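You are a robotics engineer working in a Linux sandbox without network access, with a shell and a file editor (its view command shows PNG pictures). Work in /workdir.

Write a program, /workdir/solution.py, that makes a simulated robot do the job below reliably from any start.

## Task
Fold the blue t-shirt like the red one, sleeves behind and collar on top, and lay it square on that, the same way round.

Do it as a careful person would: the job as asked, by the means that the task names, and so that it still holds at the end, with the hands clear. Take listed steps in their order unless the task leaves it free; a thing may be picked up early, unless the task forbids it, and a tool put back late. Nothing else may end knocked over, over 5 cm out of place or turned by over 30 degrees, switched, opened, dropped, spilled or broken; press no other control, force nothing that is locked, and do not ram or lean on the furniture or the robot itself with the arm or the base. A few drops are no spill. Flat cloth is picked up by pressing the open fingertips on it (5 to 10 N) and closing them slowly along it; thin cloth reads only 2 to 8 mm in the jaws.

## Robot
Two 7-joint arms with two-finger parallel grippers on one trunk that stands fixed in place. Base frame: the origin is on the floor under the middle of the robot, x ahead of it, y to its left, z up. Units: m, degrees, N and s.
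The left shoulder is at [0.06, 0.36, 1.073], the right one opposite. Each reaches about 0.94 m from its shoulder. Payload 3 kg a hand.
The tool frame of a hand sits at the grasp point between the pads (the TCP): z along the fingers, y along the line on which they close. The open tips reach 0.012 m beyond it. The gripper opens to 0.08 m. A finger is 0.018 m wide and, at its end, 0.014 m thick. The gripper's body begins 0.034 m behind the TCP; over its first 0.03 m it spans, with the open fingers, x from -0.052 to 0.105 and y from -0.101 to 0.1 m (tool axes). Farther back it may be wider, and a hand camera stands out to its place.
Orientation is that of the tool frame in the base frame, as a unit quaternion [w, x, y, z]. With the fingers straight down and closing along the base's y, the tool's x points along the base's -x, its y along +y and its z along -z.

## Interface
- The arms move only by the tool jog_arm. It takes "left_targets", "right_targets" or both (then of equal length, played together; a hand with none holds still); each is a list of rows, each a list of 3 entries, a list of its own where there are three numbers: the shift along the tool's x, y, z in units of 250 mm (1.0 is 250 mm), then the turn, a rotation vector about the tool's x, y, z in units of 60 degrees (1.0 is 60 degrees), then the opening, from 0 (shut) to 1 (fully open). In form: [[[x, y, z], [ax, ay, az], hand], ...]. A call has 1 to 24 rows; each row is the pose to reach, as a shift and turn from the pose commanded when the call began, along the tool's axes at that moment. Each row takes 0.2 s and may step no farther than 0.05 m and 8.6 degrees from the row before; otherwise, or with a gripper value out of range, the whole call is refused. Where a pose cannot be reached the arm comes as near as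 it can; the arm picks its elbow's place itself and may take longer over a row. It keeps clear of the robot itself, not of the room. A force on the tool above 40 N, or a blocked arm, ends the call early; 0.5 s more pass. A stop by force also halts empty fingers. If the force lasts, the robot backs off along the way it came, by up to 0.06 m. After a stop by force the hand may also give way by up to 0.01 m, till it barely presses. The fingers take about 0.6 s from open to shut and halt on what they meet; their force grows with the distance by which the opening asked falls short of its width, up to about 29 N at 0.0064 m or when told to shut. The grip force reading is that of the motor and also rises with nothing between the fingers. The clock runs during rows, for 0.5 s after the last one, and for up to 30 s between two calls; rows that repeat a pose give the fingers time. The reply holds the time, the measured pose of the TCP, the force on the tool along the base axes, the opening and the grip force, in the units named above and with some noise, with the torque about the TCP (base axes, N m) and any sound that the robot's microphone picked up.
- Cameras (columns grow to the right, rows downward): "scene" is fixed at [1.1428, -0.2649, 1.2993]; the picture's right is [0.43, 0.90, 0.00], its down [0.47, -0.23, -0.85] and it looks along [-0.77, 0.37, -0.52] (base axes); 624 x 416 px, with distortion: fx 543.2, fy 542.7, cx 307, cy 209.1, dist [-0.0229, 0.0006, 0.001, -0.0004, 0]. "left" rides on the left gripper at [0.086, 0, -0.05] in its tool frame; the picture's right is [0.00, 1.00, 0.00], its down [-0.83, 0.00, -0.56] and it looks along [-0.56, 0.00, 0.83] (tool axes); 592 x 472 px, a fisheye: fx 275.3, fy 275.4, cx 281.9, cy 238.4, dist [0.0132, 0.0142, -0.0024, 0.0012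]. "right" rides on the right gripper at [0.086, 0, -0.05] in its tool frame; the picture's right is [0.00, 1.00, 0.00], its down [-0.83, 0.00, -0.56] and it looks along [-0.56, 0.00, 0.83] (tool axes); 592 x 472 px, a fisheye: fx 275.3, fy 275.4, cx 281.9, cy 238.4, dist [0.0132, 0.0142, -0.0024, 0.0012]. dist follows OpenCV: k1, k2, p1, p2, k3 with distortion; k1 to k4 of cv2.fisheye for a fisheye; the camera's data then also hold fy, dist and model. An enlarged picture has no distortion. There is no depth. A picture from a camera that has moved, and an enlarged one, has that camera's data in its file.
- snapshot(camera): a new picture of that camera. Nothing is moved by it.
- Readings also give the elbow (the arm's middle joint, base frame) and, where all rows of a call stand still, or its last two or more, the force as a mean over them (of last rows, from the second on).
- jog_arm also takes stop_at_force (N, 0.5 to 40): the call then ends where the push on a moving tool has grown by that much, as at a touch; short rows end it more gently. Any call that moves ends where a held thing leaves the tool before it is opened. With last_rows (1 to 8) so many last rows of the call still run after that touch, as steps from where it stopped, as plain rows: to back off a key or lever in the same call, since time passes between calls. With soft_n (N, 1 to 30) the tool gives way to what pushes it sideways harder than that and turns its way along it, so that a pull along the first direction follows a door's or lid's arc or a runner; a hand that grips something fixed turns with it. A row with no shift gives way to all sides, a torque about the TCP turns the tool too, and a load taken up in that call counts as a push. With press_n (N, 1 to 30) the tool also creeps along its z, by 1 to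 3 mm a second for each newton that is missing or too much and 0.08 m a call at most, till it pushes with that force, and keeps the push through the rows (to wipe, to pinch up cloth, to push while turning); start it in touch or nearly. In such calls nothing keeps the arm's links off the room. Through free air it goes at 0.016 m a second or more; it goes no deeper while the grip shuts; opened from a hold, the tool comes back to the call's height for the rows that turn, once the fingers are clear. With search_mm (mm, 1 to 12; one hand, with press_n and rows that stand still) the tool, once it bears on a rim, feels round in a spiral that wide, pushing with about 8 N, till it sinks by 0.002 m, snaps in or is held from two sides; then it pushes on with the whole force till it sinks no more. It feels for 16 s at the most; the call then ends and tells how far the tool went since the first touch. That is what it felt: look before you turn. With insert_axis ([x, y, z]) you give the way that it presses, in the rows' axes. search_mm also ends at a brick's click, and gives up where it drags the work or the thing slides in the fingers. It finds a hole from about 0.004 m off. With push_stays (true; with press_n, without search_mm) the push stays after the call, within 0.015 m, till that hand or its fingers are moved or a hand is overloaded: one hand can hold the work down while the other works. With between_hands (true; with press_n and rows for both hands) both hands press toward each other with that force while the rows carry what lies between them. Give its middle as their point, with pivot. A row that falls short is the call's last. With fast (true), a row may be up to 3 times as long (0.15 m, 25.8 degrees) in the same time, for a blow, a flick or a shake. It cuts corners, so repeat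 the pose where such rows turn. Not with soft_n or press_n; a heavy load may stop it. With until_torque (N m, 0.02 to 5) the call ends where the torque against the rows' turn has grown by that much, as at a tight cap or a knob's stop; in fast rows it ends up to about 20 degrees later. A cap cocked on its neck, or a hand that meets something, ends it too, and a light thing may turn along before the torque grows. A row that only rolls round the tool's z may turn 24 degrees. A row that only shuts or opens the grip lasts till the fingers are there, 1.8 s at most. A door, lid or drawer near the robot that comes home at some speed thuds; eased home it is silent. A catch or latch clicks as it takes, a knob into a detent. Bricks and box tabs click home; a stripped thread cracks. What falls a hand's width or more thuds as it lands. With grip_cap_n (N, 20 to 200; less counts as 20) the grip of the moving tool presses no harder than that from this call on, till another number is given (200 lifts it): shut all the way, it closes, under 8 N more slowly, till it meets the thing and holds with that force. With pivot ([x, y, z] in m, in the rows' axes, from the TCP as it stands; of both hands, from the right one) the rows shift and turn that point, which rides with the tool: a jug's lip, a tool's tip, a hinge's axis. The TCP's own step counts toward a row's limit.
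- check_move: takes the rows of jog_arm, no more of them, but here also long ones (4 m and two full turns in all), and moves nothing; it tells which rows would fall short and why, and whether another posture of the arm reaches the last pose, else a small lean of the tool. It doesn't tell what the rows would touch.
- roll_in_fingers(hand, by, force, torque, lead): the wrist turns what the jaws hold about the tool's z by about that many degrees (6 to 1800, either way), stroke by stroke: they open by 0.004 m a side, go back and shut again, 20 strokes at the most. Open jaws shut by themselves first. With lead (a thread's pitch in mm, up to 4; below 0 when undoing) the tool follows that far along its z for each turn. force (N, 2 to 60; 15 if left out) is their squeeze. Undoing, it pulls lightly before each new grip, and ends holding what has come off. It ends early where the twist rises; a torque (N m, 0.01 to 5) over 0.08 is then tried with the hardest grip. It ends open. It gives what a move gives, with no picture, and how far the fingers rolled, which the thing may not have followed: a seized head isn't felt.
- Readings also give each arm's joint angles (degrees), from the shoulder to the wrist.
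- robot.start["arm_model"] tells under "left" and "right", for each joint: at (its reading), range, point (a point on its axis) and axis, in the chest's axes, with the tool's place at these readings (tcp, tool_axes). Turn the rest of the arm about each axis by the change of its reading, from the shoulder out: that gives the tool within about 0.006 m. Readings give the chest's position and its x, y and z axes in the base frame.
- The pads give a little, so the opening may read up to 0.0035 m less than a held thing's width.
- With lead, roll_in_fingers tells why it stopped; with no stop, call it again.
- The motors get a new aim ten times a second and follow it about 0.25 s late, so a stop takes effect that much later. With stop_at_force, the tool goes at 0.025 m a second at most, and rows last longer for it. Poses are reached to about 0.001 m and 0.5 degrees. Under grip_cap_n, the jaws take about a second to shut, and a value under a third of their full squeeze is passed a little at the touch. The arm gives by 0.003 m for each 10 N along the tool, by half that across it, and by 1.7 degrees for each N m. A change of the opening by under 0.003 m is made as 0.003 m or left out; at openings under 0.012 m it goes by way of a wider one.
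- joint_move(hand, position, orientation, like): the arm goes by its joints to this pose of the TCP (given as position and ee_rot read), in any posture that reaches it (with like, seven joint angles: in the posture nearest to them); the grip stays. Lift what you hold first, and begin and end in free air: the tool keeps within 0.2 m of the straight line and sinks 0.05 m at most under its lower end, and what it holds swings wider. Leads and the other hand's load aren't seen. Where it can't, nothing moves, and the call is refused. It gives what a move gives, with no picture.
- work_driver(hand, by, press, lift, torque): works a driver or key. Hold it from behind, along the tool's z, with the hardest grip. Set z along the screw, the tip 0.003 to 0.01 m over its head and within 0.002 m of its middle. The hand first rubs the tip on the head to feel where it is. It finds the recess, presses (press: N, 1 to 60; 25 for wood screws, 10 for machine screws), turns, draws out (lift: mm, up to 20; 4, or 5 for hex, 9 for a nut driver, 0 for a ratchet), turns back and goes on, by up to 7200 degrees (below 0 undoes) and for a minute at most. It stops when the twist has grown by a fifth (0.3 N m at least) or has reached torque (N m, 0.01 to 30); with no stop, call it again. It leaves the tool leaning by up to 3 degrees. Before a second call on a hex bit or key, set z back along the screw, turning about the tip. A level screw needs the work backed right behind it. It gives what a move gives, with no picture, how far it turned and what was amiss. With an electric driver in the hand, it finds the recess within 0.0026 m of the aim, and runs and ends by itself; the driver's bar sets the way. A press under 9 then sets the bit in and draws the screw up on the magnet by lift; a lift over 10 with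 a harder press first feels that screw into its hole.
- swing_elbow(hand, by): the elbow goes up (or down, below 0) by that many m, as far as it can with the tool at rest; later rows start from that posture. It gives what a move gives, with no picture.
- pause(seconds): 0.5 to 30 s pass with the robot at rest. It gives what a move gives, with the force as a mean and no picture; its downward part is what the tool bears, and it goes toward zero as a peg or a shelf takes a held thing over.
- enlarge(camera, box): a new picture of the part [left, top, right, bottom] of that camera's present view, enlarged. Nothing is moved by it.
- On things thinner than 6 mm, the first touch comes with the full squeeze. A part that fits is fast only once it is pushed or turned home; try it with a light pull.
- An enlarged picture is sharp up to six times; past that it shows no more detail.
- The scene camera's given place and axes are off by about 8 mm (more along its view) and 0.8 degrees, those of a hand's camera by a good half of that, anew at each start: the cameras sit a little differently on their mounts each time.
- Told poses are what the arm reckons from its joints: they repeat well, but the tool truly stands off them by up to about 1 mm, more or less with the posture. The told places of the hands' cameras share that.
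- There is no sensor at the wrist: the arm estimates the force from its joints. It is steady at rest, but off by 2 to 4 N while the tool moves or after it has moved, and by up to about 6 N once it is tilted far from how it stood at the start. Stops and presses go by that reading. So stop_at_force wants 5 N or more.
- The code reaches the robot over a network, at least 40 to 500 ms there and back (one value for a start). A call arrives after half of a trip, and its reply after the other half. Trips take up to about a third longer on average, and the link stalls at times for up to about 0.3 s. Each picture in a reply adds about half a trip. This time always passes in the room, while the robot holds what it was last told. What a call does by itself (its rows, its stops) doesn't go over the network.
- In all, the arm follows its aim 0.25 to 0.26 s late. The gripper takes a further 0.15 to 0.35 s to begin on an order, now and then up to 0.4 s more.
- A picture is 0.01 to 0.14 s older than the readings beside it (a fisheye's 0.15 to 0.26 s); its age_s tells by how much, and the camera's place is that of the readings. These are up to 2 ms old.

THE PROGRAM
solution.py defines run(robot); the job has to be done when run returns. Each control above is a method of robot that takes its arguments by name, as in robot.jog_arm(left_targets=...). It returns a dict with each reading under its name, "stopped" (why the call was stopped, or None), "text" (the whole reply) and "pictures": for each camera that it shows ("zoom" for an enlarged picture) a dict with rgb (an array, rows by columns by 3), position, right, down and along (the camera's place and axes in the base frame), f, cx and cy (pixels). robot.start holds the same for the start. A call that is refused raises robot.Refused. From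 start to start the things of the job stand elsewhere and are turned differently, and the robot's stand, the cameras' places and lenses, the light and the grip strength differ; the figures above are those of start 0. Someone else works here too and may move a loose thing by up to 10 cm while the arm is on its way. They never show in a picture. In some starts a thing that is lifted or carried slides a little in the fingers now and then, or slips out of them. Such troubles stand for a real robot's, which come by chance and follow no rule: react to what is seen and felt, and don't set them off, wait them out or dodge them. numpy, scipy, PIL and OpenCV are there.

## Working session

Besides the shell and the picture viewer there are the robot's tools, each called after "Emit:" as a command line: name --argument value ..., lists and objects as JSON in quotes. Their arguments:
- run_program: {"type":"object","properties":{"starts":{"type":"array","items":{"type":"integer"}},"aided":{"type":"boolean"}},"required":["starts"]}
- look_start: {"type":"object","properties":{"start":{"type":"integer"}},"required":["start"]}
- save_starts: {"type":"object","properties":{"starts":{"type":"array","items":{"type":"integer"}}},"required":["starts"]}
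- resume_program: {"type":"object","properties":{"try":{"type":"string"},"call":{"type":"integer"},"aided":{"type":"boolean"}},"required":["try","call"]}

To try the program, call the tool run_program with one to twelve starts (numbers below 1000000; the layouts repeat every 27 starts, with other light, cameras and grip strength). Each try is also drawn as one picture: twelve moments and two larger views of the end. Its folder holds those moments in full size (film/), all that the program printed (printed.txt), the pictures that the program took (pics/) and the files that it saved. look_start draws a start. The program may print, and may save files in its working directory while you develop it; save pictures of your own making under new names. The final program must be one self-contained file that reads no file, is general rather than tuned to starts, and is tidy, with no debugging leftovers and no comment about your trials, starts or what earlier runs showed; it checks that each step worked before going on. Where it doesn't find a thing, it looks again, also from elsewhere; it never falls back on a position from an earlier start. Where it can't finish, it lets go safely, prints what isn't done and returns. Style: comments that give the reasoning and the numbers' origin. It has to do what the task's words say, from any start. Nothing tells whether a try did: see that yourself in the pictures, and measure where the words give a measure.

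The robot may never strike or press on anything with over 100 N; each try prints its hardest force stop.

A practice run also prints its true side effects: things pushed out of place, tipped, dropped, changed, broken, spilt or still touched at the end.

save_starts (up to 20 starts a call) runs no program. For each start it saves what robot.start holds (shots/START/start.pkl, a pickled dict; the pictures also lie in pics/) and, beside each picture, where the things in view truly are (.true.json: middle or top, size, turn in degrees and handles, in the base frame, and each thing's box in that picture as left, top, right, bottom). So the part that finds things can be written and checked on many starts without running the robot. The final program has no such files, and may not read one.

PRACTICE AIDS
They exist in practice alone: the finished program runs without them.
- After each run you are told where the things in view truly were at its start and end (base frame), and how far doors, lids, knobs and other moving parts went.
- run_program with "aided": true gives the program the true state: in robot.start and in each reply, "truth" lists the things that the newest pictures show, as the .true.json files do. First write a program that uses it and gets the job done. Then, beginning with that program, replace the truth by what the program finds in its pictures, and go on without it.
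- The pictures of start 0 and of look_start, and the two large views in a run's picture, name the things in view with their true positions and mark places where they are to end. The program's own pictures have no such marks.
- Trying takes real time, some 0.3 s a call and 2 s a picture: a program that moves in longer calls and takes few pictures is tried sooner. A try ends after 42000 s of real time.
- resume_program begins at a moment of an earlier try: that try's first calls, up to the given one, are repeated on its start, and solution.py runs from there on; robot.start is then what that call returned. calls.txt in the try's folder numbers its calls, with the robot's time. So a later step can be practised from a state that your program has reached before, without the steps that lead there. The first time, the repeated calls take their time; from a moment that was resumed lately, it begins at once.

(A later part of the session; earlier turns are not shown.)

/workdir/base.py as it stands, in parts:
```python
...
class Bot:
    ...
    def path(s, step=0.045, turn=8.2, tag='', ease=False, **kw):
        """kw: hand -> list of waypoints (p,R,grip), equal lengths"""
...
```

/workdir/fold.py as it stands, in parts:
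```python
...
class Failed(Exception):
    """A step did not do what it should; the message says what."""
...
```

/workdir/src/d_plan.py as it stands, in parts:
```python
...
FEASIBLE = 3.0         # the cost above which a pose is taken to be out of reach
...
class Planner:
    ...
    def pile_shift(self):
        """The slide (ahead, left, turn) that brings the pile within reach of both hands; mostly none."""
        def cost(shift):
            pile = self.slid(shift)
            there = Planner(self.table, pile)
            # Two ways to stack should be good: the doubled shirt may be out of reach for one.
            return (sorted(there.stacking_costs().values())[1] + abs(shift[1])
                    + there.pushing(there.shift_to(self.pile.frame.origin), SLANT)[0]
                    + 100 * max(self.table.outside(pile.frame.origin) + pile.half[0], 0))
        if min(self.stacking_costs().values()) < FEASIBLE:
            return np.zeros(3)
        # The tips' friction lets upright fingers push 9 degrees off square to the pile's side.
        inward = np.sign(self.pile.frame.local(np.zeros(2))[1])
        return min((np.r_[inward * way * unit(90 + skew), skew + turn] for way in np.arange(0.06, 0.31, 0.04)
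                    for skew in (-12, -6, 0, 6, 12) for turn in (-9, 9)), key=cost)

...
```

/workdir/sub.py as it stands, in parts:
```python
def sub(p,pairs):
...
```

```bash
cd /workdir && cat src/e_steps.py
```

```text
# ---------------------------------------------------------------- the job

HELD = 0.001           # empty jaws read 0, a single layer about 0.002
TWO_PARTS = 0.0042     # one sleeve or corner reads 0.0022 to 0.0038, two parts of the shirt 0.0044 and more
AJAR = 0.014           # a pinch of cloth is thinner than this: wider jaws were stopped on their way
FULL_DROP = 0.465      # held by a sleeve or a corner of the hem, the shirt hangs longer than this
ATTEMPTS = 2           # after a mishap the shirt is spread anew, and not every spreading comes out flat
GENTLY = 0.008         # a row's step near things: a force stop comes 0.25 s late and adds 3 N for each mm
PRESS = 8              # N on the finger tips while they gather cloth


def shifted(station, offset=0.0, grip=None):
    return {h: q._replace(p=q.p + offset, grip=q.grip if grip is None else grip) for h, q in station.items()}


class Folder:
    def __init__(self, robot):
        self.arms = Arms(robot)
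        self.level = None          # the table's height as far as it is known
        self.planner = None
        self.places = None         # where to spread and where to halve
        self.shift = None          # how the pile has yet to be slid for stacking
        self.shirt = None          # where the shirt was last seen or put
        self.lay = None            # (frame, front up?) of its last lay, to tell its sleeves apart
        self.pinched = []          # spots on the shirt where a spreading was begun
        self.alarmed = False       # whether the last look before a pinch found the shirt moved
        self.parcel = False        # whether the shirt lies neatly on the pile, and hides it
        self.home = None           # where the pile belongs, while it is slid aside

    # ------------------------------------------------------------ free moves and looks

    def rest(self, hand):
        """A place beside the work, near the hand's own shoulder."""
        return Pose(at(SHOULDER[hand][:2] + 0.37 * unit(35 * SIGN[hand]), self.level + 0.36), 0, 0, 0, 1.0)

    def reach_out(self, hand):
        """From rest, bring the elbow over the shoulder to the front, with the arm unwound."""
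        arms = self.arms
        arms.raise_elbows([hand])
        arms.move([{hand: Pose(np.array([0.6, 0.42 * SIGN[hand], self.level + 0.33]), 0, 0, 0, 1.0)}],
                  step=0.08, turn=18, slack=np.inf)
        if arms.is_wound(hand):
            arms.raise_elbows([hand])
            arms.unwind(hand)

    def travel(self, goal):
        """Empty hands go to their poses by way of a height that clears all that lies on the table."""
        arms, clear = self.arms, self.level + CHAIR
        low = [h for h, q in goal.items() if q.p[2] < clear]
        for attempt in range(2):
            rise, near = {}, {}
            for h, q in goal.items():
                now = arms.pose(h)
                rise[h] = now._replace(p=at(now.p, max(now.p[2], clear)))
                # Two hands finish turning while they are still well apart.
                apart = 0.05 * at(unit(bearing(q.p - goal[OTHER[h]].p)), 0) if len(goal) == 2 else 0
                near[h] = q._replace(p=at(q.p, clear) + apart) if h in low else q
            try:
                arms.move([rise, near], step=0.08, turn=18, resumes=1)
                if attempt == 0 and any(arms.is_wound(h) for h in low):
                    raise Failed('an arm is wound up')
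                if low:
                    arms.move([goal], step=GENTLY, resumes=1)
                return
            except Failed:
                if attempt == 1:
                    raise
                self.part_arms()
                for hand in low:
                    self.reach_out(hand)

    def part_arms(self):
        """Take both arms back to their sides, elbows up."""
        for hand in sorted(HANDS, key=lambda h: -self.arms.position(h)[2]):
            now = self.arms.pose(hand)
            self.arms.move([{hand: now._replace(p=at(now.p, max(now.p[2], self.level + CHAIR)))},
                            {hand: self.rest(hand)}], step=0.08, turn=18, slack=np.inf)
            self.arms.raise_elbows([hand])

    def viewpoint(self, hand, xy, height):
        """Cost and pose for a hand's camera to be over a spot, or as nearly as the arm allows."""
        ways = []
        now, inward = self.arms.pose(hand), SHOULDER[hand][:2] - xy
        for yaw in bearing(-inward) + np.arange(0, 360, 45):
            for back in np.arange(0, 0.3, 0.03):
                # Leaning back by 18 degrees, the camera sees as far before the fingers as behind itself.
                eye = at(xy + back * unit(bearing(inward)), self.level + height)
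                lean = np.clip(-18 + np.degrees(np.arctan2((xy - eye[:2]) @ unit(yaw), height)), -35, 15)
                rot = orient(yaw, lean)
                p = eye - rot @ CAMERA
                cost = strain(hand, p, yaw, arm_shape(hand, p, rot)[0] + 0.01) + back / 0.1
                ways.append((cost + abs(wrap(yaw - now.yaw)) / 300 + abs(wrap(yaw - bearing(-inward))) / 300,
                             Pose(p, yaw, lean, 0, 1.0)))
        return min(ways, key=lambda way: way[0])

    def look(self, xy, height=0.42):
        """A picture from above a spot, by the hand that gets there best; the other stands aside."""
        views = {h: self.viewpoint(h, xy, height) for h in HANDS}
        hand = min(HANDS, key=lambda h: views[h][0] + np.linalg.norm(xy - SHOULDER[h][:2]))
        self.travel({hand: views[hand][1], OTHER[hand]: self.rest(OTHER[hand])})
        self.arms.pause(0.5)                  # pictures are a quarter of a second old
        return self.arms.picture(hand)

    def search(self, colour, name, near=None):
        """Find a thing by its colour: from where the hands are, then from higher up on either side."""
        arms = self.arms
        heights = np.arange(0.6, 0.92, 0.01) if self.level is None else self.level + np.arange(-0.03, 0.09, 0.01)
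        for side in (None, 0.0, -0.3, 0.3):
            if side is not None:
                high = {h: Pose(np.array([0.45, side + 0.22 * SIGN[h], 1.25]), 0, -15, 0, 1.0) for h in HANDS}
                arms.move([high], step=0.08, turn=18, slack=np.inf)
            place = locate([arms.picture(c) for c in ('scene',) + HANDS], colour, heights, near)
            if place is not None:
                return place
        raise Failed(f'the {name} shirt was not found')

    def press(self, hands, force, gap):
        """Let the finger tips creep down over a gap, about 3 mm a row, till they bear on something.

        The force reads up to 4 N wrong, so what it reads in the air is taken as zero.
        Returns the push to ask for.
        """
        arms = self.arms
        zero = {h: np.clip(arms.reply[h + '_force'][2], -3, 4) for h in hands}
        push = float(force + np.mean(list(zero.values())))
        for call in range(12):
            before = {h: arms.position(h)[2] for h in hands}
            arms.stay({h: [arms.grip[h]] * (4 if call else 2 + int(gap / 0.003)) for h in hands}, press_n=push)
            if all(arms.reply[h + '_force'][2] > (zero[h] + push) / 2 and before[h] - arms.position(h)[2] < 0.003
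                   for h in hands):
                return push
        raise Failed('the fingers met nothing')

    def feel(self, spot, highest):
        """The height of what lies at a spot, by touch. Pictures can be 0.03 out, so begin well above it."""
        hand = min(HANDS, key=lambda h: np.linalg.norm(spot - SHOULDER[h][:2]))
        over = Pose(at(spot, highest + TIP), bearing(spot - SHOULDER[hand][:2]), 0, 0, 0.5)
        self.travel({hand: over, OTHER[hand]: self.rest(OTHER[hand])})
        self.press([hand], 6, 0.06)
        return self.arms.position(hand)[2] - TIP

    def calibrate(self, spot):
        """Pinching a cuff wants 3 mm: find the cameras' mounting errors, turning both hands every way."""
        arms, pics = self.arms, {h: [] for h in HANDS}
        middle = np.array([0.5, np.clip(spot[1], -0.15, 0.15), self.level + 0.22])
        for yaw, lean, ahead in ((-60, -5, 0), (-60, -50, -0.06), (0, -20, 0.1), (60, -50, -0.06), (60, -5, 0)):
            arms.move([{h: Pose(middle + (ahead, 0.22 * SIGN[h], 0), yaw - 20 * SIGN[h], lean, 0, 1.0)
                        for h in HANDS}], step=0.08, turn=18, slack=np.inf)
            arms.pause(0.5)
            for hand in HANDS:
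                pics[hand].append(arms.picture(hand))
        arms.mounts = {h: mount_error(pics[h]) for h in HANDS}
        print('mounts', [(m[:3] * 1000).round(1).tolist() + np.degrees(m[3:]).round(2).tolist() for m in arms.mounts.values()])

    def survey(self):
        """Find shirt, table and pile, feel their heights and share out the table."""
        arms = self.arms
        heap = self.search(is_blue, 'blue')
        self.level, self.shirt = heap[2] - 0.012, heap[:2]     # a heap's outline is about so high
        red = self.search(is_red, 'red', heap)
        things = np.array([heap[:2], red[:2]])
        self.calibrate(things.mean(0))
        apart = 0.2 * unit(wrap(2 * bearing(red - heap), 180) / 2)
        self.travel({h: self.viewpoint(h, things.mean(0) + SIGN[h] * apart, 0.52)[1] for h in HANDS})
        pics = [arms.picture(h) for h in HANDS]
        self.level = self.feel(bare_spot(find_table(pics, self.level, things), things), self.level + 0.07)
        table = find_table(pics, self.level, things)

        pic = self.look(red[:2], 0.36)
        top = self.feel(find_pile(pic, red, self.level + 2 * PARCEL).frame.origin, self.level + 0.11)
        if top < self.level + PARCEL / 2:
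            raise Failed('the pile is not where it was seen')
        self.planner = Planner(table, find_pile(pic, red, top))
        self.share_table()

    def share_table(self):
        self.shift = self.planner.pile_shift()
        self.places = self.planner.place_to_spread()[1], self.planner.place_to_halve(self.shift)[1]

    def look_at_pile(self):
        """Someone may have moved the pile: measure it again, and if so share out the table anew."""
        before = self.planner.pile
        pic = self.look(before.frame.origin, 0.36)
        pile = track_pile([pic], before)
        if pile is not before:
            pic = self.look(pile.frame.origin, 0.36)
        with suppress(Failed):                # the blue shirt may spoil its outline
            if self.parcel:                   # its sides are too soft to tell the pile's heading
                middle = find_pile(pic, pile.frame.origin, pile.top + PARCEL, is_blue).frame.origin
                pile = pile._replace(frame=Frame(middle, pile.frame.angle))
            else:
                pile = find_pile(pic, pile.frame.origin, pile.top)
        self.planner.pile = pile
        if np.linalg.norm(pile.frame.origin - before.frame.origin) > 0.025:
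            self.share_table()

    def slide_pile(self, shift, slant):
        """Push the pile by (ahead, left, turn); it slides as a whole, with about 1 N."""
        arms, planner = self.arms, self.planner
        _, hand, (start, end) = planner.pushing(shift, slant)
        self.travel({OTHER[hand]: self.rest(OTHER[hand])})
        self.reach_out(hand)
        self.travel({hand: start})
        if np.linalg.norm(arms.position(hand) - start.p) > 0.006:
            raise Failed('the foot of the pile is out of reach')
        arms.move([{hand: end}], step=0.015, slack=np.inf)
        now, way = arms.pose(hand), at(unit(bearing(end.p - start.p)), 0)
        done = max(1 - (end.p - now.p) @ way / np.linalg.norm(shift[:2]), 0)
        planner.pile = planner.slid(shift * (done, done, done > 0))
        arms.move([{hand: now._replace(p=now.p - 0.025 * way)}], slack=np.inf)

    def return_pile(self):
        """Put the pile back where it stood, if it was slid aside."""
        if self.home is None:
            return
        for pushes in range(4):
            self.look_at_pile()
            shift = self.planner.shift_to(self.home)
            if abs(shift[1]) < 0.025 or pushes == 3:
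                break
            self.slide_pile(shift, SLANT)
        if not self.parcel:
            self.share_table()
        if np.linalg.norm(self.planner.pile.frame.origin - self.home) > 0.045:
            raise Failed('the pile did not go back to its place')
        self.home = None

    # ------------------------------------------------------------ taking and leaving cloth

    def take(self, station, opening, outline=None, radius=0.2, least=HELD):
        """Pinch up lying cloth with one hand or both; 'least' is the width of a good hold.

        From just above, the cameras make sure that the shirt still has its outline.
        """
        arms, hands = self.arms, list(station)
        hover = shifted(station, 0.08 * UP, opening)
        self.travel(hover if len(hands) == 2 else {**hover, OTHER[hands[0]]: self.rest(OTHER[hands[0]])})
        arms.raise_elbows(hands)
        # Folds that stand tall seem to move with the viewpoint, so a second alarm in a row isn't believed.
        self.alarmed = outline is not None and not self.alarmed and not all(
            lies_as_before(arms.picture(h), outline, self.level + LAYER, station[h].p[:2], radius) for h in hands)
        if self.alarmed:
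            raise Moved('the shirt has been moved')
        for attempt in range(3):
            arms.move([shifted({h: station[h] for h in hands}, 0.007 * UP, opening)], step=GENTLY, slack=0.008)
            push = self.press(hands, PRESS + attempt, 0.007)
            arms.stay({h: [opening / 2, 0] for h in hands}, press_n=push)
            hands = [h for h in hands if not (least if attempt < 2 else HELD) <= arms.width(h) < AJAR]
            if not hands:
                return
            arms.stay({h: [opening] for h in hands})
            arms.move([shifted({h: station[h] for h in hands}, 0.025 * UP, opening)])
        raise Failed('the fingers got no cloth')

    def check_hold(self, hands=HANDS):
        for hand in hands:
            if self.arms.width(hand) < HELD:
                raise Failed(f'the {hand} hand has lost the shirt')

    def release(self, opening):
        """Open, draw the fingers straight back out of the cloth, and rise."""
        arms = self.arms
        arms.stay({h: [opening] for h in HANDS})
        out = {h: arms.pose(h)._replace(p=arms.position(h) - 0.05 * arms.rotation(h)[:, 2]) for h in HANDS}
        up = {h: q._replace(p=q.p + at(0.02 * unit(bearing(q.p - out[OTHER[h]].p)), 0.07)) for h, q in out.items()}
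        arms.move([out, up], slack=np.inf)

    def carry_and_lay(self, stations):
        """Take the line that the hands hold up and over to a stroke's first station."""
        arms = self.arms
        ends, goal = (np.array([s[h].p[:2] for h in HANDS]) for s in ({h: arms.pose(h) for h in HANDS}, stations[0]))
        height = stations[0]['left'].p[2]
        lift = self.planner.pair(ends, self.level + 0.12)[1]
        arms.move([lift, *self.planner.carry(ends, goal, height + 0.01), stations[0]], ease=True)
        self.check_hold()

    def put_down(self):
        """After a mishap: set down whatever is held on a free part of the table, and clear the hands."""
        arms, planner = self.arms, self.planner
        if self.level is None:                # nothing has been approached yet
            return
        now = {h: arms.pose(h) for h in HANDS if arms.grip[h] == 0 and arms.width(h) >= HELD}
        if now and max(q.p[2] for q in now.values()) > self.level + 0.14:
            # One hand is enough for that; the shirt is left trailing from the corner that it holds.
            middle = self.places[1].world((0.11, 0))
            hand = min(now, key=lambda h: np.linalg.norm(middle - SHOULDER[h][:2]))
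            arms.stay({OTHER[hand]: [1]})
            self.travel({OTHER[hand]: self.rest(OTHER[hand])})
            arms.raise_elbows()
            taken = [planner.pile.frame.origin] + [self.home] * (self.home is not None)
            self.shirt, self.lay = bare_spot(planner.table, taken, [hand]), None
            inward = unit(bearing(SHOULDER[hand][:2] - self.shirt))
            for p in (at(self.shirt - 0.07 * inward, self.level + 0.52), at(self.shirt + 0.12 * inward, self.level + 0.06)):
                pose = planner.postures(hand, p, easy_yaw(hand, p), 0, 0, False)[1][0]
                arms.move([{hand: pose}], ease=True, slack=np.inf)
        arms.stay({h: [max(arms.grip[h], 0.5)] for h in HANDS})
        self.part_arms()

    # ------------------------------------------------------------ 1. spreading

    def find_shirt(self):
        """The outline of the shirt, however it lies."""
        for attempt in range(3):
            view = TopView(self.look(self.shirt, 0.48 if self.pinched else 0.36),
                           Frame(self.shirt, 0), self.level + LAYER, 0.4)
            if view.area(is_blue(view.rgb)) < 0.01:
                self.shirt = self.search(is_blue, 'blue')[:2]
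                continue
            outline = shirt_shape(view)[1]
            seen_from, self.shirt = self.shirt, outline.mean(0)
            if np.linalg.norm(self.shirt - seen_from) < 0.05 or attempt == 2:
                return outline
        raise Failed('the blue shirt was not found')

    def take_cuff(self):
        """Pinch the corner that is most like a sleeve's tip; returns the hand that has it."""
        planner, pile = self.planner, self.planner.pile
        outline = self.find_shirt()
        # No deeper into a corner than 0.011: other folds may lie over the sleeve.
        spots = [(misfit, at(spot, self.level + LAYER), inward) for misfit, tip, inward in find_corners(outline)
                 if planner.table.outside(spot := tip + 0.011 * unit(inward), corner=0.08) < -0.01]
        # On the pile the fingers must keep away from the edges, or they take the red shirt along.
        on_pile = pile.outside(self.shirt) < -0.03
        spots += [(10 - 20 * on_pile, at(self.shirt, pile.top + 0.05), pile.frame.angle)]
        ways = []
        for misfit, spot, inward in spots:
            again = sum(np.linalg.norm(spot - before) < 0.015 for before in self.pinched)
            for hand in HANDS:
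                # The shirt comes to lie front up if each hand has the sleeve of its own side.
                if self.lay:
                    wrong = (SIGN[hand] * self.lay[0].local(spot)[1] > 0) != self.lay[1]
                else:
                    wrong = hand == 'right'
                for turn in (0, 20, -20, 40, -40, 180):
                    cost, poses, _ = planner.postures(hand, spot + TIP * UP, inward + turn, 0, 0, True)
                    if cost[0] < 1.5:
                        ways.append((misfit + cost[0] + 2 * wrong + abs(turn) / 90 + 1.5 * again, hand, poses[0], spot))
        if not ways:
            raise Failed('no corner of the shirt is in reach')
        _, hand, pose, spot = min(ways, key=lambda way: way[0])
        self.pinched.append(spot)
        self.take({hand: pose}, 0.6, outline if spot[2] < pile.top else None, 0.05)
        return hand

    def hang(self, holder):
        """Hold the shirt up, its lowest corner 0.18 over the table; returns the point that it hangs from."""
        arms = self.arms
        now = arms.pose(holder)
        hook = Pose(np.array([0.49, 0.1 * SIGN[holder], self.level + 0.69]), -57 * SIGN[holder], 0, 0, 0.0)
        straight_up = now._replace(p=at(now.p, max(now.p[2], self.level + 0.3)),
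                                   yaw=now.yaw + wrap(hook.yaw - now.yaw) / 3)
        arms.move([{holder: straight_up}, {holder: hook}], ease=True)
        self.check_hold([holder])
        return arms.position(holder)

    def side_pose(self, tip, heading, distance):
        """A level hand, its camera below, that points at a tip from some distance."""
        return Pose(tip - at(distance * unit(heading), 0), heading, 88, 0, 1.0)

    def look_at_tips(self, taker, hook):
        """The lowest tip of the hanging shirt and, if it hangs by a sleeve, the other sleeve's tip (or None)."""
        pics = []
        for heading in (92, 80, 104, 116):    # from rest, 80 first would bring the wrist too near the shoulder
            pose = self.side_pose(hook - 0.48 * UP, -SIGN[taker] * heading, 0.31)
            self.arms.move([{taker: pose}], step=0.07, turn=16, slack=0.06)
            pics.append(self.arms.picture(taker))
        tips = hanging_tips(pics, hook)
        print('tips', [((t - hook).round(3).tolist(), np.linalg.norm(t - hook).round(3).item()) for t in tips])
        # From a sleeve's tip the hem's far corner hangs lowest, and the other sleeve ends about 0.02 short
        # of it. From a corner of the hem, the second tip is the collar's, and ends 0.04 short.
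        reach = [np.linalg.norm(tip - hook) for tip in tips]
        if len(tips) > 1 and reach[1] > SPAN - 0.02 and reach[0] - reach[1] < 0.034:
            return tips[0], tips[1]
        return tips[0] if tips else None, None

    def turn_holder(self, holder, by):
        """Turn the hanging shirt, which follows to within 5 degrees; returns how far the wrist allowed."""
        now = self.arms.pose(holder)
        twist = wrap(now.yaw - easy_yaw(holder, now.p))
        by = np.clip(wrap(twist + by), 10 - WRIST_RANGE, WRIST_RANGE - 10) - twist
        self.arms.move([{holder: now._replace(yaw=now.yaw + by)}], ease=True)
        return by

    def take_hanging_tip(self, holder, hook):
        """The free hand takes the other sleeve's tip, or else the lowest; returns whether it has the sleeve."""
        arms, taker, s = self.arms, OTHER[holder], SIGN[holder]
        turns = [40, -85, -45]                # the gap between sleeve and hem shows from few sides only
        misses = 0
        self.reach_out(taker)
        while misses < 3:
            lowest, sleeve = self.look_at_tips(taker, hook)
            if sleeve is None and turns and (lowest is None or np.linalg.norm(lowest - hook) > FULL_DROP):
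                self.turn_holder(holder, s * turns.pop(0))
                continue
            if lowest is None:
                break
            tip = lowest
            if sleeve is not None:
                # Turn the sleeve towards the taker, so that the hem hangs behind it; after a miss more exactly so.
                by, leeway = wrap(-50 * s - bearing(sleeve - hook)), 50 - 25 * misses
                behind = wrap(-80 * s - bearing(sleeve - lowest), by)
                by = self.turn_holder(holder, np.clip(by, behind - leeway, behind + leeway))
                tip = hook + Rotation.from_euler('z', by, degrees=True).apply(sleeve - hook)
            before, on = (self.side_pose(tip + 0.02 * UP, 100 * s, d) for d in (0.12, -0.011))
            arms.move([{taker: before}])
            arms.move([{taker: on}], step=0.03, slack=0.01)
            arms.stay({taker: [0]})
            alone = arms.width(taker) < TWO_PARTS
            if arms.width(taker) >= HELD and (alone or misses == 2):
                return sleeve is not None and alone
            misses += 1
            arms.stay({taker: [1]})
            arms.move([{taker: before}])
        raise Failed('no tip of the hanging shirt was caught')

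    def swing_level(self, goal, span):
        """The taut, upright line between the hands swings level about its middle."""
        start = {h: self.arms.pose(h) for h in HANDS}
        swing = []
        for f in (0.25, 0.5, 0.75):
            places = {h: (1 - f) * start[h].p + f * goal[h].p for h in HANDS}
            half = places['left'] - places['right']
            half *= (span - 0.015) / 2 / np.linalg.norm(half)
            swing.append({h: Pose(sum(places.values()) / 2 + SIGN[h] * half, a.yaw + f * wrap(b.yaw - a.yaw),
                                  a.lean + f * (b.lean - a.lean), a.roll + f * (b.roll - a.roll), 0.0)
                          for h, a, b in ((h, start[h], goal[h]) for h in HANDS)})
        self.arms.move(swing + [goal], ease=True)
        self.check_hold()

    def spread(self):
        """From a heap to the shirt lying front up."""
        arms = self.arms
        holder = self.take_cuff()
        for hand_overs in range(4):
            by_sleeves = self.take_hanging_tip(holder, self.hang(holder))
            # The shirt's weight keeps it taut between the hands, so their distance is the span to keep.
            span = np.linalg.norm(arms.position('left') - arms.position('right')) - 0.012
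            if by_sleeves or hand_overs == 3:
                break
            # Hung by its lowest tip in turn, the shirt soon hangs by a sleeve.
            ends = np.array([[0.48, span / 2 - 0.02], [0.48, 0.02 - span / 2]])
            self.swing_level(self.planner.pair(ends, self.level + 0.6)[1], span)
            arms.stay({holder: [1]})
            arms.move([{holder: self.rest(holder)}], step=0.07, turn=16)
            arms.pause(1.5)                   # it swings
            holder = OTHER[holder]
        frame = self.places[0]
        stations = self.planner.spreading(frame, span)[1]
        self.swing_level(stations[0], span)
        arms.move(stations[1:], slack=0.03)
        self.check_hold()
        self.release(0.5)
        self.shirt, self.lay = frame.world((-0.1, 0)), (frame.moved(-0.1), True)

    # ------------------------------------------------------------ 2. halving

    def halve(self):
        """From the spread shirt to the doubled one."""
        planner, guess = self.planner, self.lay[0]
        self.look_at_pile()
        frame, outline = measure_spread(self.look(guess.origin), guess, planner.table)
        cost, station = planner.pinching(frame.world([(0, HALF_HOLD), (0, -HALF_HOLD)]))
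        if cost > FEASIBLE:
            raise Failed('the middle of the spread shirt is out of reach')
        self.take(station, 0.42, outline)
        frame = self.places[1]
        stations = planner.halving(frame)[1]
        self.carry_and_lay(stations)
        self.arms.pause(1)
        self.arms.move(stations[1:], step=0.03)
        self.release(0.3)
        self.shirt, self.lay = frame.world((0.11, 0)), (frame.moved(0.11), True)

    # ------------------------------------------------------------ 3. stacking

    def stack(self):
        """From the doubled shirt to the parcel on the pile."""
        arms, planner, guess = self.arms, self.planner, self.lay[0]
        self.look_at_pile()
        frame, length, outline = measure_halved(self.look(guess.origin), guess, planner.table)
        if self.shift.any():
            self.home = planner.pile.frame.origin if self.home is None else self.home
            self.slide_pile(self.shift, 0)
            self.shift = np.zeros(3)
            self.look_at_pile()
        _, side, order, ends = planner.side_hold(frame, planner.stacking_costs(), length)
        cost, station = planner.pinching(ends, 2)
        if cost > FEASIBLE:
            raise Failed('the side of the doubled shirt is out of reach')
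        self.take(station, 0.65, outline, least=TWO_PARTS)     # both halves have to be in the jaws
        self.carry_and_lay(planner.stacking(side, order, length)[1])
        planner.pile = track_pile([arms.picture(h) for h in HANDS], planner.pile)
        stations = planner.stacking(side, order, length)[1]
        arms.move(stations[:4], step=0.03)
        arms.move(stations[4:], step=0.03)
        self.release(0.35)
        self.shirt, self.lay = planner.pile.frame.origin, None

    def check(self):
        self.shirt = self.planner.pile.frame.origin
        if measure_parcel(self.look(self.shirt), self.planner.pile) > 1:
            raise Failed('the parcel is not neat')
        self.parcel = True


def run(robot):
    folder = Folder(robot)
    steps = [folder.survey, folder.spread, folder.halve, folder.stack, folder.check, folder.return_pile]
    stage = 0
    for _ in range(ATTEMPTS):
        try:
            while stage < len(steps):
                steps[stage]()
                stage += 1
            print('The blue shirt lies folded on the red one.')
            return
        except (Failed, ValueError, IndexError) as trouble:    # the last two: a picture that makes no sense
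            print(f'Mishap in the step "{steps[stage].__name__}": {trouble}.')
            if isinstance(trouble, FaceDown):
                folder.lay = folder.lay[0], False
            # However the shirt lies now, spreading it again makes a clean beginning.
            if not folder.parcel and not isinstance(trouble, Moved):
                stage = min(stage, 1)
            with suppress(Failed, robot.Refused):
                folder.put_down()
                if stage == 1:
                    folder.return_pile()
    print('Not done:', 'the pile is not back in its place.' if folder.parcel
          else 'the blue shirt does not lie neatly folded on the red one.')
```

```bash
cd /workdir && cat src/c_arms.py; cat t42.py t43.py sm.sh lg.sh
```

```text
# ---------------------------------------------------------------- the arms

# A hand points down, its camera looking towards 'yaw'. 'lean' swings the finger tips towards
# that heading, about the line on which the jaws close; 'roll' swings them to its left.
Pose = namedtuple('Pose', 'p yaw lean roll grip')
DOWN = np.diag([-1.0, 1.0, -1.0])
CAMERA = np.array([0.086, 0.0, -0.05])
# Finger tips and the lower corners of the gripper's body and camera, in the tool's axes.
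HULL = np.array([[x, s * y, z] for s in (1, -1) for x, y, z in
                 ((0, 0.03, TIP), (-0.035, 0.1, -0.036), (0.035, 0.1, -0.036), (0.105, 0.03, -0.034))])
LONGEST, SHORTEST = 0.695, 0.30        # shoulder to wrist: the elbow's range, with a little to spare
WRIST_RANGE = 150                      # the last joint turns 166 degrees either way


def orient(yaw, lean=0.0, roll=0.0):
    angles = np.stack(np.broadcast_arrays(yaw, roll, -np.asarray(lean)), -1)
    return Rotation.from_euler('ZXY', angles, degrees=True).as_matrix() @ DOWN


def easy_yaw(hand, p):
    """The heading at which the last joint stands in the middle of its range."""
    return bearing(p[:2] - SHOULDER[hand][:2]) - 45 * SIGN[hand]


def normed(v):
    return v / np.linalg.norm(v, axis=-1, keepdims=True)


def square_to(v, axis):
    return normed(v - (v * axis).sum(-1, keepdims=True) * axis)


def arm_shape(hand, p, rot):
    """The arm's stretch, and centres of balls that cover it, with the elbow carried high.

    The links' lengths are those of robot.start['arm_model'].
    """
    jaws, fingers = rot[..., 1], rot[..., 2]
    last = p - 0.207 * fingers
    forearm = last - SHOULDER[hand] - 0.2 * UP
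    for _ in range(3):                        # the wrist is offset towards the forearm, which depends on it
        out = square_to(forearm, fingers)
        wrist = last - 0.088 * out
        line, stretch = normed(wrist - SHOULDER[hand]), np.linalg.norm(wrist - SHOULDER[hand], axis=-1)
        dip = np.arccos(np.clip((stretch**2 + 0.393**2 - 0.327**2) / (2 * 0.393 * stretch), -1, 1)) + np.radians(12)
        forearm = np.cos(dip)[..., None] * line - np.sin(dip)[..., None] * square_to(UP, line)
    bulge = wrist + 0.075 * SIGN[hand] * np.cross(fingers, out)    # the wrist's drive, on the inner side
    hand_body = p - 0.09 * fingers
    return stretch, np.stack([hand_body, hand_body + 0.078 * jaws, hand_body - 0.078 * jaws,
                              last + 0.025 * fingers, last - 0.038 * fingers, wrist, bulge,
                              bulge - 0.125 * forearm, wrist - 0.21 * forearm, wrist - 0.31 * forearm], -2)


# Fitted to where the robot halts its arms short of each other.
BALL_RADII = np.array([0.057, 0.031, 0.031, 0.046, 0.045, 0.056, 0.058, 0.042, 0.062, 0.078])
SHOULDER_RADIUS = 0.13


def crowding(gap):
    """Cost of a gap between the arms; the balls are good to about 0.01."""
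    return 30 * np.maximum(0.04 - gap, 0) + 250 * np.maximum(0.02 - gap, 0)


def strain(hand, p, yaw, stretch):
    """Cost of a posture: nothing in comfort, 2 and more for a pose that won't be reached."""
    twist = np.abs(wrap(yaw - easy_yaw(hand, p)))
    return (200 * np.maximum(stretch - LONGEST, 0) + 50 * np.maximum(SHORTEST - stretch, 0)
            + np.maximum(twist - WRIST_RANGE + 10, 0) / 6)


class Arms:
    """Moves in the base frame, each made as one call so that cloth is carried smoothly."""

    def __init__(self, robot):
        self.robot, self.reply = robot, robot.start
        self.grip = {h: min(1.0, self.width(h) / 0.08) for h in HANDS}
        self.mounts = {h: np.zeros(6) for h in HANDS}

    def position(self, hand):
        return np.array(self.reply[hand + '_position'])

    def rotation(self, hand):
        w, x, y, z = self.reply[hand + '_ee_rot']
        return Rotation.from_quat([x, y, z, w]).as_matrix()

    def width(self, hand):
        return self.reply[hand + '_width']

    def pose(self, hand):
        yaw, roll, pitch = Rotation.from_matrix(self.rotation(hand) @ DOWN).as_euler('ZXY', degrees=True)
        return Pose(self.position(hand), yaw, -pitch, roll, self.grip[hand])

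    def picture(self, camera):
        pic = dict(self.robot.snapshot(camera=camera)['pictures'][camera])
        if camera in HANDS:
            pic['tool'] = self.position(camera), self.rotation(camera), self.width(camera)
            return remounted(pic, self.mounts[camera])
        return pic

    def pause(self, seconds):
        self.reply = self.robot.pause(seconds=seconds)

    def raise_elbows(self, hands=HANDS):
        """Left to themselves the elbows sink inwards, into each other's way."""
        for hand in hands:
            self.reply = self.robot.swing_elbow(hand=hand, by=0.15)

    def is_wound(self, hand):
        """An elbow that has swung round behind the shoulder leaves the first joint near its stop."""
        return abs(self.reply[hand + '_joint angles'][0]) > 110

    def unwind(self, hand):
        """With the upper arm upright the first joint can be turned back while the hand stays put."""
        with suppress(self.robot.Refused):
            self.reply = self.robot.joint_move(
                hand=hand, position=self.position(hand).tolist(), orientation=list(self.reply[hand + '_ee_rot']),
                like=[0, 10, 0, *self.reply[hand + '_joint angles'][3:]])

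    def play(self, rows, **options):
        """One jog_arm call; rows holds for each hand a list of (position, rotation, grip)."""
        for hand, path in rows.items():
            p0, rot0 = self.position(hand), self.rotation(hand)
            options[hand + '_targets'] = [
                [((p - p0) @ rot0 / 0.25).tolist(),
                 (Rotation.from_matrix(rot0.T @ rot).as_rotvec(degrees=True) / 60).tolist(), float(grip)]
                for p, rot, grip in path]
            self.grip[hand] = path[-1][2]
        try:
            self.reply = self.robot.jog_arm(**options)
        except self.robot.Refused as refusal:
            raise Failed(f'a move was refused: {refusal}')

    def stay(self, grips, **options):
        """Rows that keep the pose and work the jaws: a list of openings for each hand."""
        self.play({h: [(self.position(h), self.rotation(h), g) for g in gs] for h, gs in grips.items()},
                  **options)

    def move(self, stations, step=0.045, turn=7.0, ease=False, slack=0.02, resumes=2):
        """Go through stations ({hand: Pose}; the same hands in each) at about a step a row."""
        hands = list(stations[0])
        tracks = {}
        for h in hands:
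            poses = [self.pose(h)] + [s[h] for s in stations]
            # Headings are taken within the wrist's range, so that it never turns the wrong way round.
            tracks[h] = np.array([[*q.p, wrap(q.yaw, easy_yaw(h, q.p)), q.lean, q.roll, q.grip] for q in poses])
        legs = np.max([np.linalg.norm(np.diff(t[:, k:k + 3], axis=0), axis=1) / size
                       for t in tracks.values() for k, size in ((0, step), (3, turn))], 0)
        marks = np.r_[0, np.cumsum(legs + 1e-3)]
        ramp = 6 if ease else 1
        pace = np.convolve(np.ones(min(int(np.ceil(marks[-1])), 25 - ramp)), np.ones(ramp))
        times = np.cumsum(pace) / pace.sum() * marks[-1]
        rows, fast = {}, False
        for h, track in tracks.items():
            t = np.array([np.interp(np.r_[0, times], marks, column) for column in track.T]).T
            rots = orient(t[:, 3], t[:, 4], t[:, 5])
            turns = Rotation.from_matrix(rots[:-1].transpose(0, 2, 1) @ rots[1:]).magnitude()
            fast |= np.linalg.norm(np.diff(t[:, :3], axis=0), axis=1).max() > 0.049 or turns.max() > 0.148
            grips = track[np.clip(np.searchsorted(marks, times - 1e-9), 1, len(marks) - 1), 6]
            rows[h] = list(zip(t[1:, :3], rots[1:], grips))
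        self.play(rows, **({'fast': True} if fast else {}))
        misses = np.array([[np.linalg.norm(self.position(h) - p)
                            + 0.1 * Rotation.from_matrix(rot.T @ self.rotation(h)).magnitude()
                            for p, rot, _ in rows[h]] for h in hands]).max(0)
        if misses[-1] <= slack:
            return
        if self.reply['stopped'] and 'force' in self.reply['stopped'] or not resumes:
            raise Failed(f'a move fell short by {misses[-1]:.3f} ({self.reply["stopped"] or "out of reach"})')
        # A row that falls short ends the call, even if only an elbow was in the way.
        self.raise_elbows(hands)
        done = min(np.searchsorted(marks, times[misses.argmin()] + 0.5), len(stations)) - 1
        self.move(stations[done:], step, turn, ease, slack, resumes - 1)
from dev import *
import sys,time,fold_old as O
def planner(M,k,jit=None):
    fs=sorted(f for f in glob.glob('runs/*/state.pkl') if int(f.split('start')[1].split('/')[0].split('_')[0])%27==k)
    for f in fs[::-1]:
        try: P=pickle.load(open(f,'rb'))['planner']
        except Exception: continue
        if P is not None: break
    r=truth(k)[1]; ang=F.wrap(r['yaw']+90+0.5); j=np.zeros(6) if jit is None else np.random.default_rng(jit).normal(0,1,6)
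    T=P.table
    return M.Planner(M.Slab(M.Frame(T.frame.origin+0.004*j[:2],T.frame.angle),T.half,T.top),M.Slab(M.Frame(np.array(r['centre'][:2])+0.002*j[3:5],ang+j[5]),P.pile.half,0.77))
def gap(st):
    b={h:F.arm_shape(h,q.p,F.orient(q.yaw,q.lean,q.roll)) for h,q in st.items()}
    g=(np.linalg.norm(b['left'][1][:,None]-b['right'][1],axis=-1)-F.BALL_RADII-F.BALL_RADII[:,None]).min()
    s=min((np.linalg.norm((b[h][1]-F.SHOULDER[F.OTHER[h]])[:,:2],axis=-1)-F.BALL_RADII-F.SHOULDER_RADIUS).min() for h in b)
    return g,s,-max(v[0] for v in b.values())
def G(sts): return '('+' '.join(f'{int(1000*x):3d}' for x in np.min([gap(s) for s in sts],0)*[1,1,-1])+')'
def fr(f): return f'[{f.origin[0]:.2f} {f.origin[1]:5.2f} {f.angle:4.0f}]'
def report(M,k,jit=None):
    P=planner(M,k,jit); t=time.time(); sh=P.pile_shift(); c1,f1=P.place_to_spread(); c2,f2=P.place_to_halve(sh); t=time.time()-t
    Q=M.Planner(P.table,P.slid(sh)); c,side,order,ends=Q.side_hold(f2.moved(0.01),Q.stacking_costs()); cs,sts=Q.stacking(side,order)
    print(f"{k:2d} {'new' if M is F else 'old'} {t:2.0f}s sp {c1:.1f}{fr(f1)}{G(P.spreading(f1,0.45)[1])} ha {c2:.1f}{fr(f2)}{G(P.halving(f2)[1])} st {side:2d},{order:2d} pin{G([Q.pinching(ends,2)[1]])} {cs:.1f}{G(sts)}",*[f'{int(q.lean)}/{int(q.roll)}/{int(1000*(q.p[2]-0.794))}' for q in sts[-1].values()],fr(Q.pile.frame) if sh.any() else '',flush=True)
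if __name__=='__main__':
    for k in eval(sys.argv[1]):
        if len(sys.argv)>2:
            for j in range(int(sys.argv[2])): report(F,k,j)
        else: report(O,k); report(F,k)
from t42 import *
P=planner(F,7,int(sys.argv[1]))
for way in (0.26,0.28,0.30,0.32):
  for skew in (0,-6,-12):
    sh=np.r_[-way*F.unit(90+skew),skew+9]; Q=F.Planner(P.table,P.slid(sh)); sc=Q.stacking_costs()
    c2,f2=P.place_to_halve(sh); c,side,order,ends=Q.side_hold(f2.moved(0.01),sc); cs,sts=Q.stacking(side,order); cp,stp=Q.pinching(ends,2)
    print(way,skew,fr(Q.pile.frame),f'back {Q.pushing(Q.shift_to(P.pile.frame.origin),F.SLANT)[0]:.1f} ha {c2:.1f}{fr(f2)}{G(P.halving(f2)[1])} st {side},{order} pin {cp:.1f}{G([stp])} {cs:.1f}{G(sts)}',*[f'{int(q.lean)}/{int(q.roll)}/{int(1000*(q.p[2]-0.794))}' for q in sts[-1].values()],flush=True)
#!/bin/bash
for d in runs/$1_*; do echo "== ${d#runs/} $(grep '^[0-9]* \[' $d/log.txt | tail -1 | cut -d' ' -f1-3)"; grep -v "pics/" $d/log.txt | grep -v "^[0-9]* \[" | cut -c1-250; grep '!!' $d/log.txt | sed 's/ l\[.*w[0-9.]* e\[[^]]*\]//' | cut -c1-300; done
#!/bin/bash
# lg.sh run start [from] [to]
sed -n "${3:-1},${4:-999}p" runs/$1_start$2*/log.txt | sed 's/ e\[[^]]*\]//g; s/spread>//; s/take_other_cuff/toc/; s/look_at_tips/lat/; s/>picture//; s/>move//; s/, /,/g' | cut -c1-${W:-220}
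```

```bash
cd /workdir && cat > tmp/e1.py <<'EOF'
import sys; sys.path.insert(0,'/workdir')
from sub import sub
sub('src/d_plan.py',[
("for way in np.arange(0.06, 0.31, 0.04)\n                    for skew in (-12, -6, 0, 6, 12)","for way in np.arange(0.04, 0.29, 0.04)\n                    for skew in range(-12, 13, 3)"),
])
sub('src/e_steps.py',[
("""        if cost > FEASIBLE:
            raise Failed('the middle""","""        if cost > HOPELESS:
            raise Failed('the middle"""),
("""        if cost > FEASIBLE:
            raise Failed('the side""","""        if cost > HOPELESS:
            raise Failed('the side"""),
("PRESS = 8 ","HOPELESS = 2 * FEASIBLE    # the costs keep a margin, so a doubtful pinch is tried before the shirt is undone\nPRESS = 8 "),
])
EOF
python3 tmp/e1.py; python3 -c "import dev"; time python3 t42.py "[7]" 3
```

```text
 7 new 39s sp 0.0[0.78 -0.01    0](236 445 601) ha 3.5[0.68 -0.24   68]( 39 188 694) st  1,-1 pin(  2 394 636) 0.9( 22 254 694) 5/30/7 14/10/0 [0.71  0.13   -6]
 7 new 38s sp 0.0[0.80 -0.02    0](235 444 610) ha 3.5[0.68 -0.23   68]( 38 191 695) st  1,-1 pin(  2 396 635) 0.8( 29 251 694) 5/30/7 14/10/0 [0.71  0.14   -6]
 7 new 37s sp 0.0[0.80 -0.03    0](235 441 611) ha 3.5[0.68 -0.24   68]( 38 188 693) st  1,-1 pin(  1 393 637) 0.8( 23 242 693) 10/30/7 14/10/0 [0.69  0.14   -8]
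real	1m55.723s
user	1m36.830s
sys	0m19.069s
```

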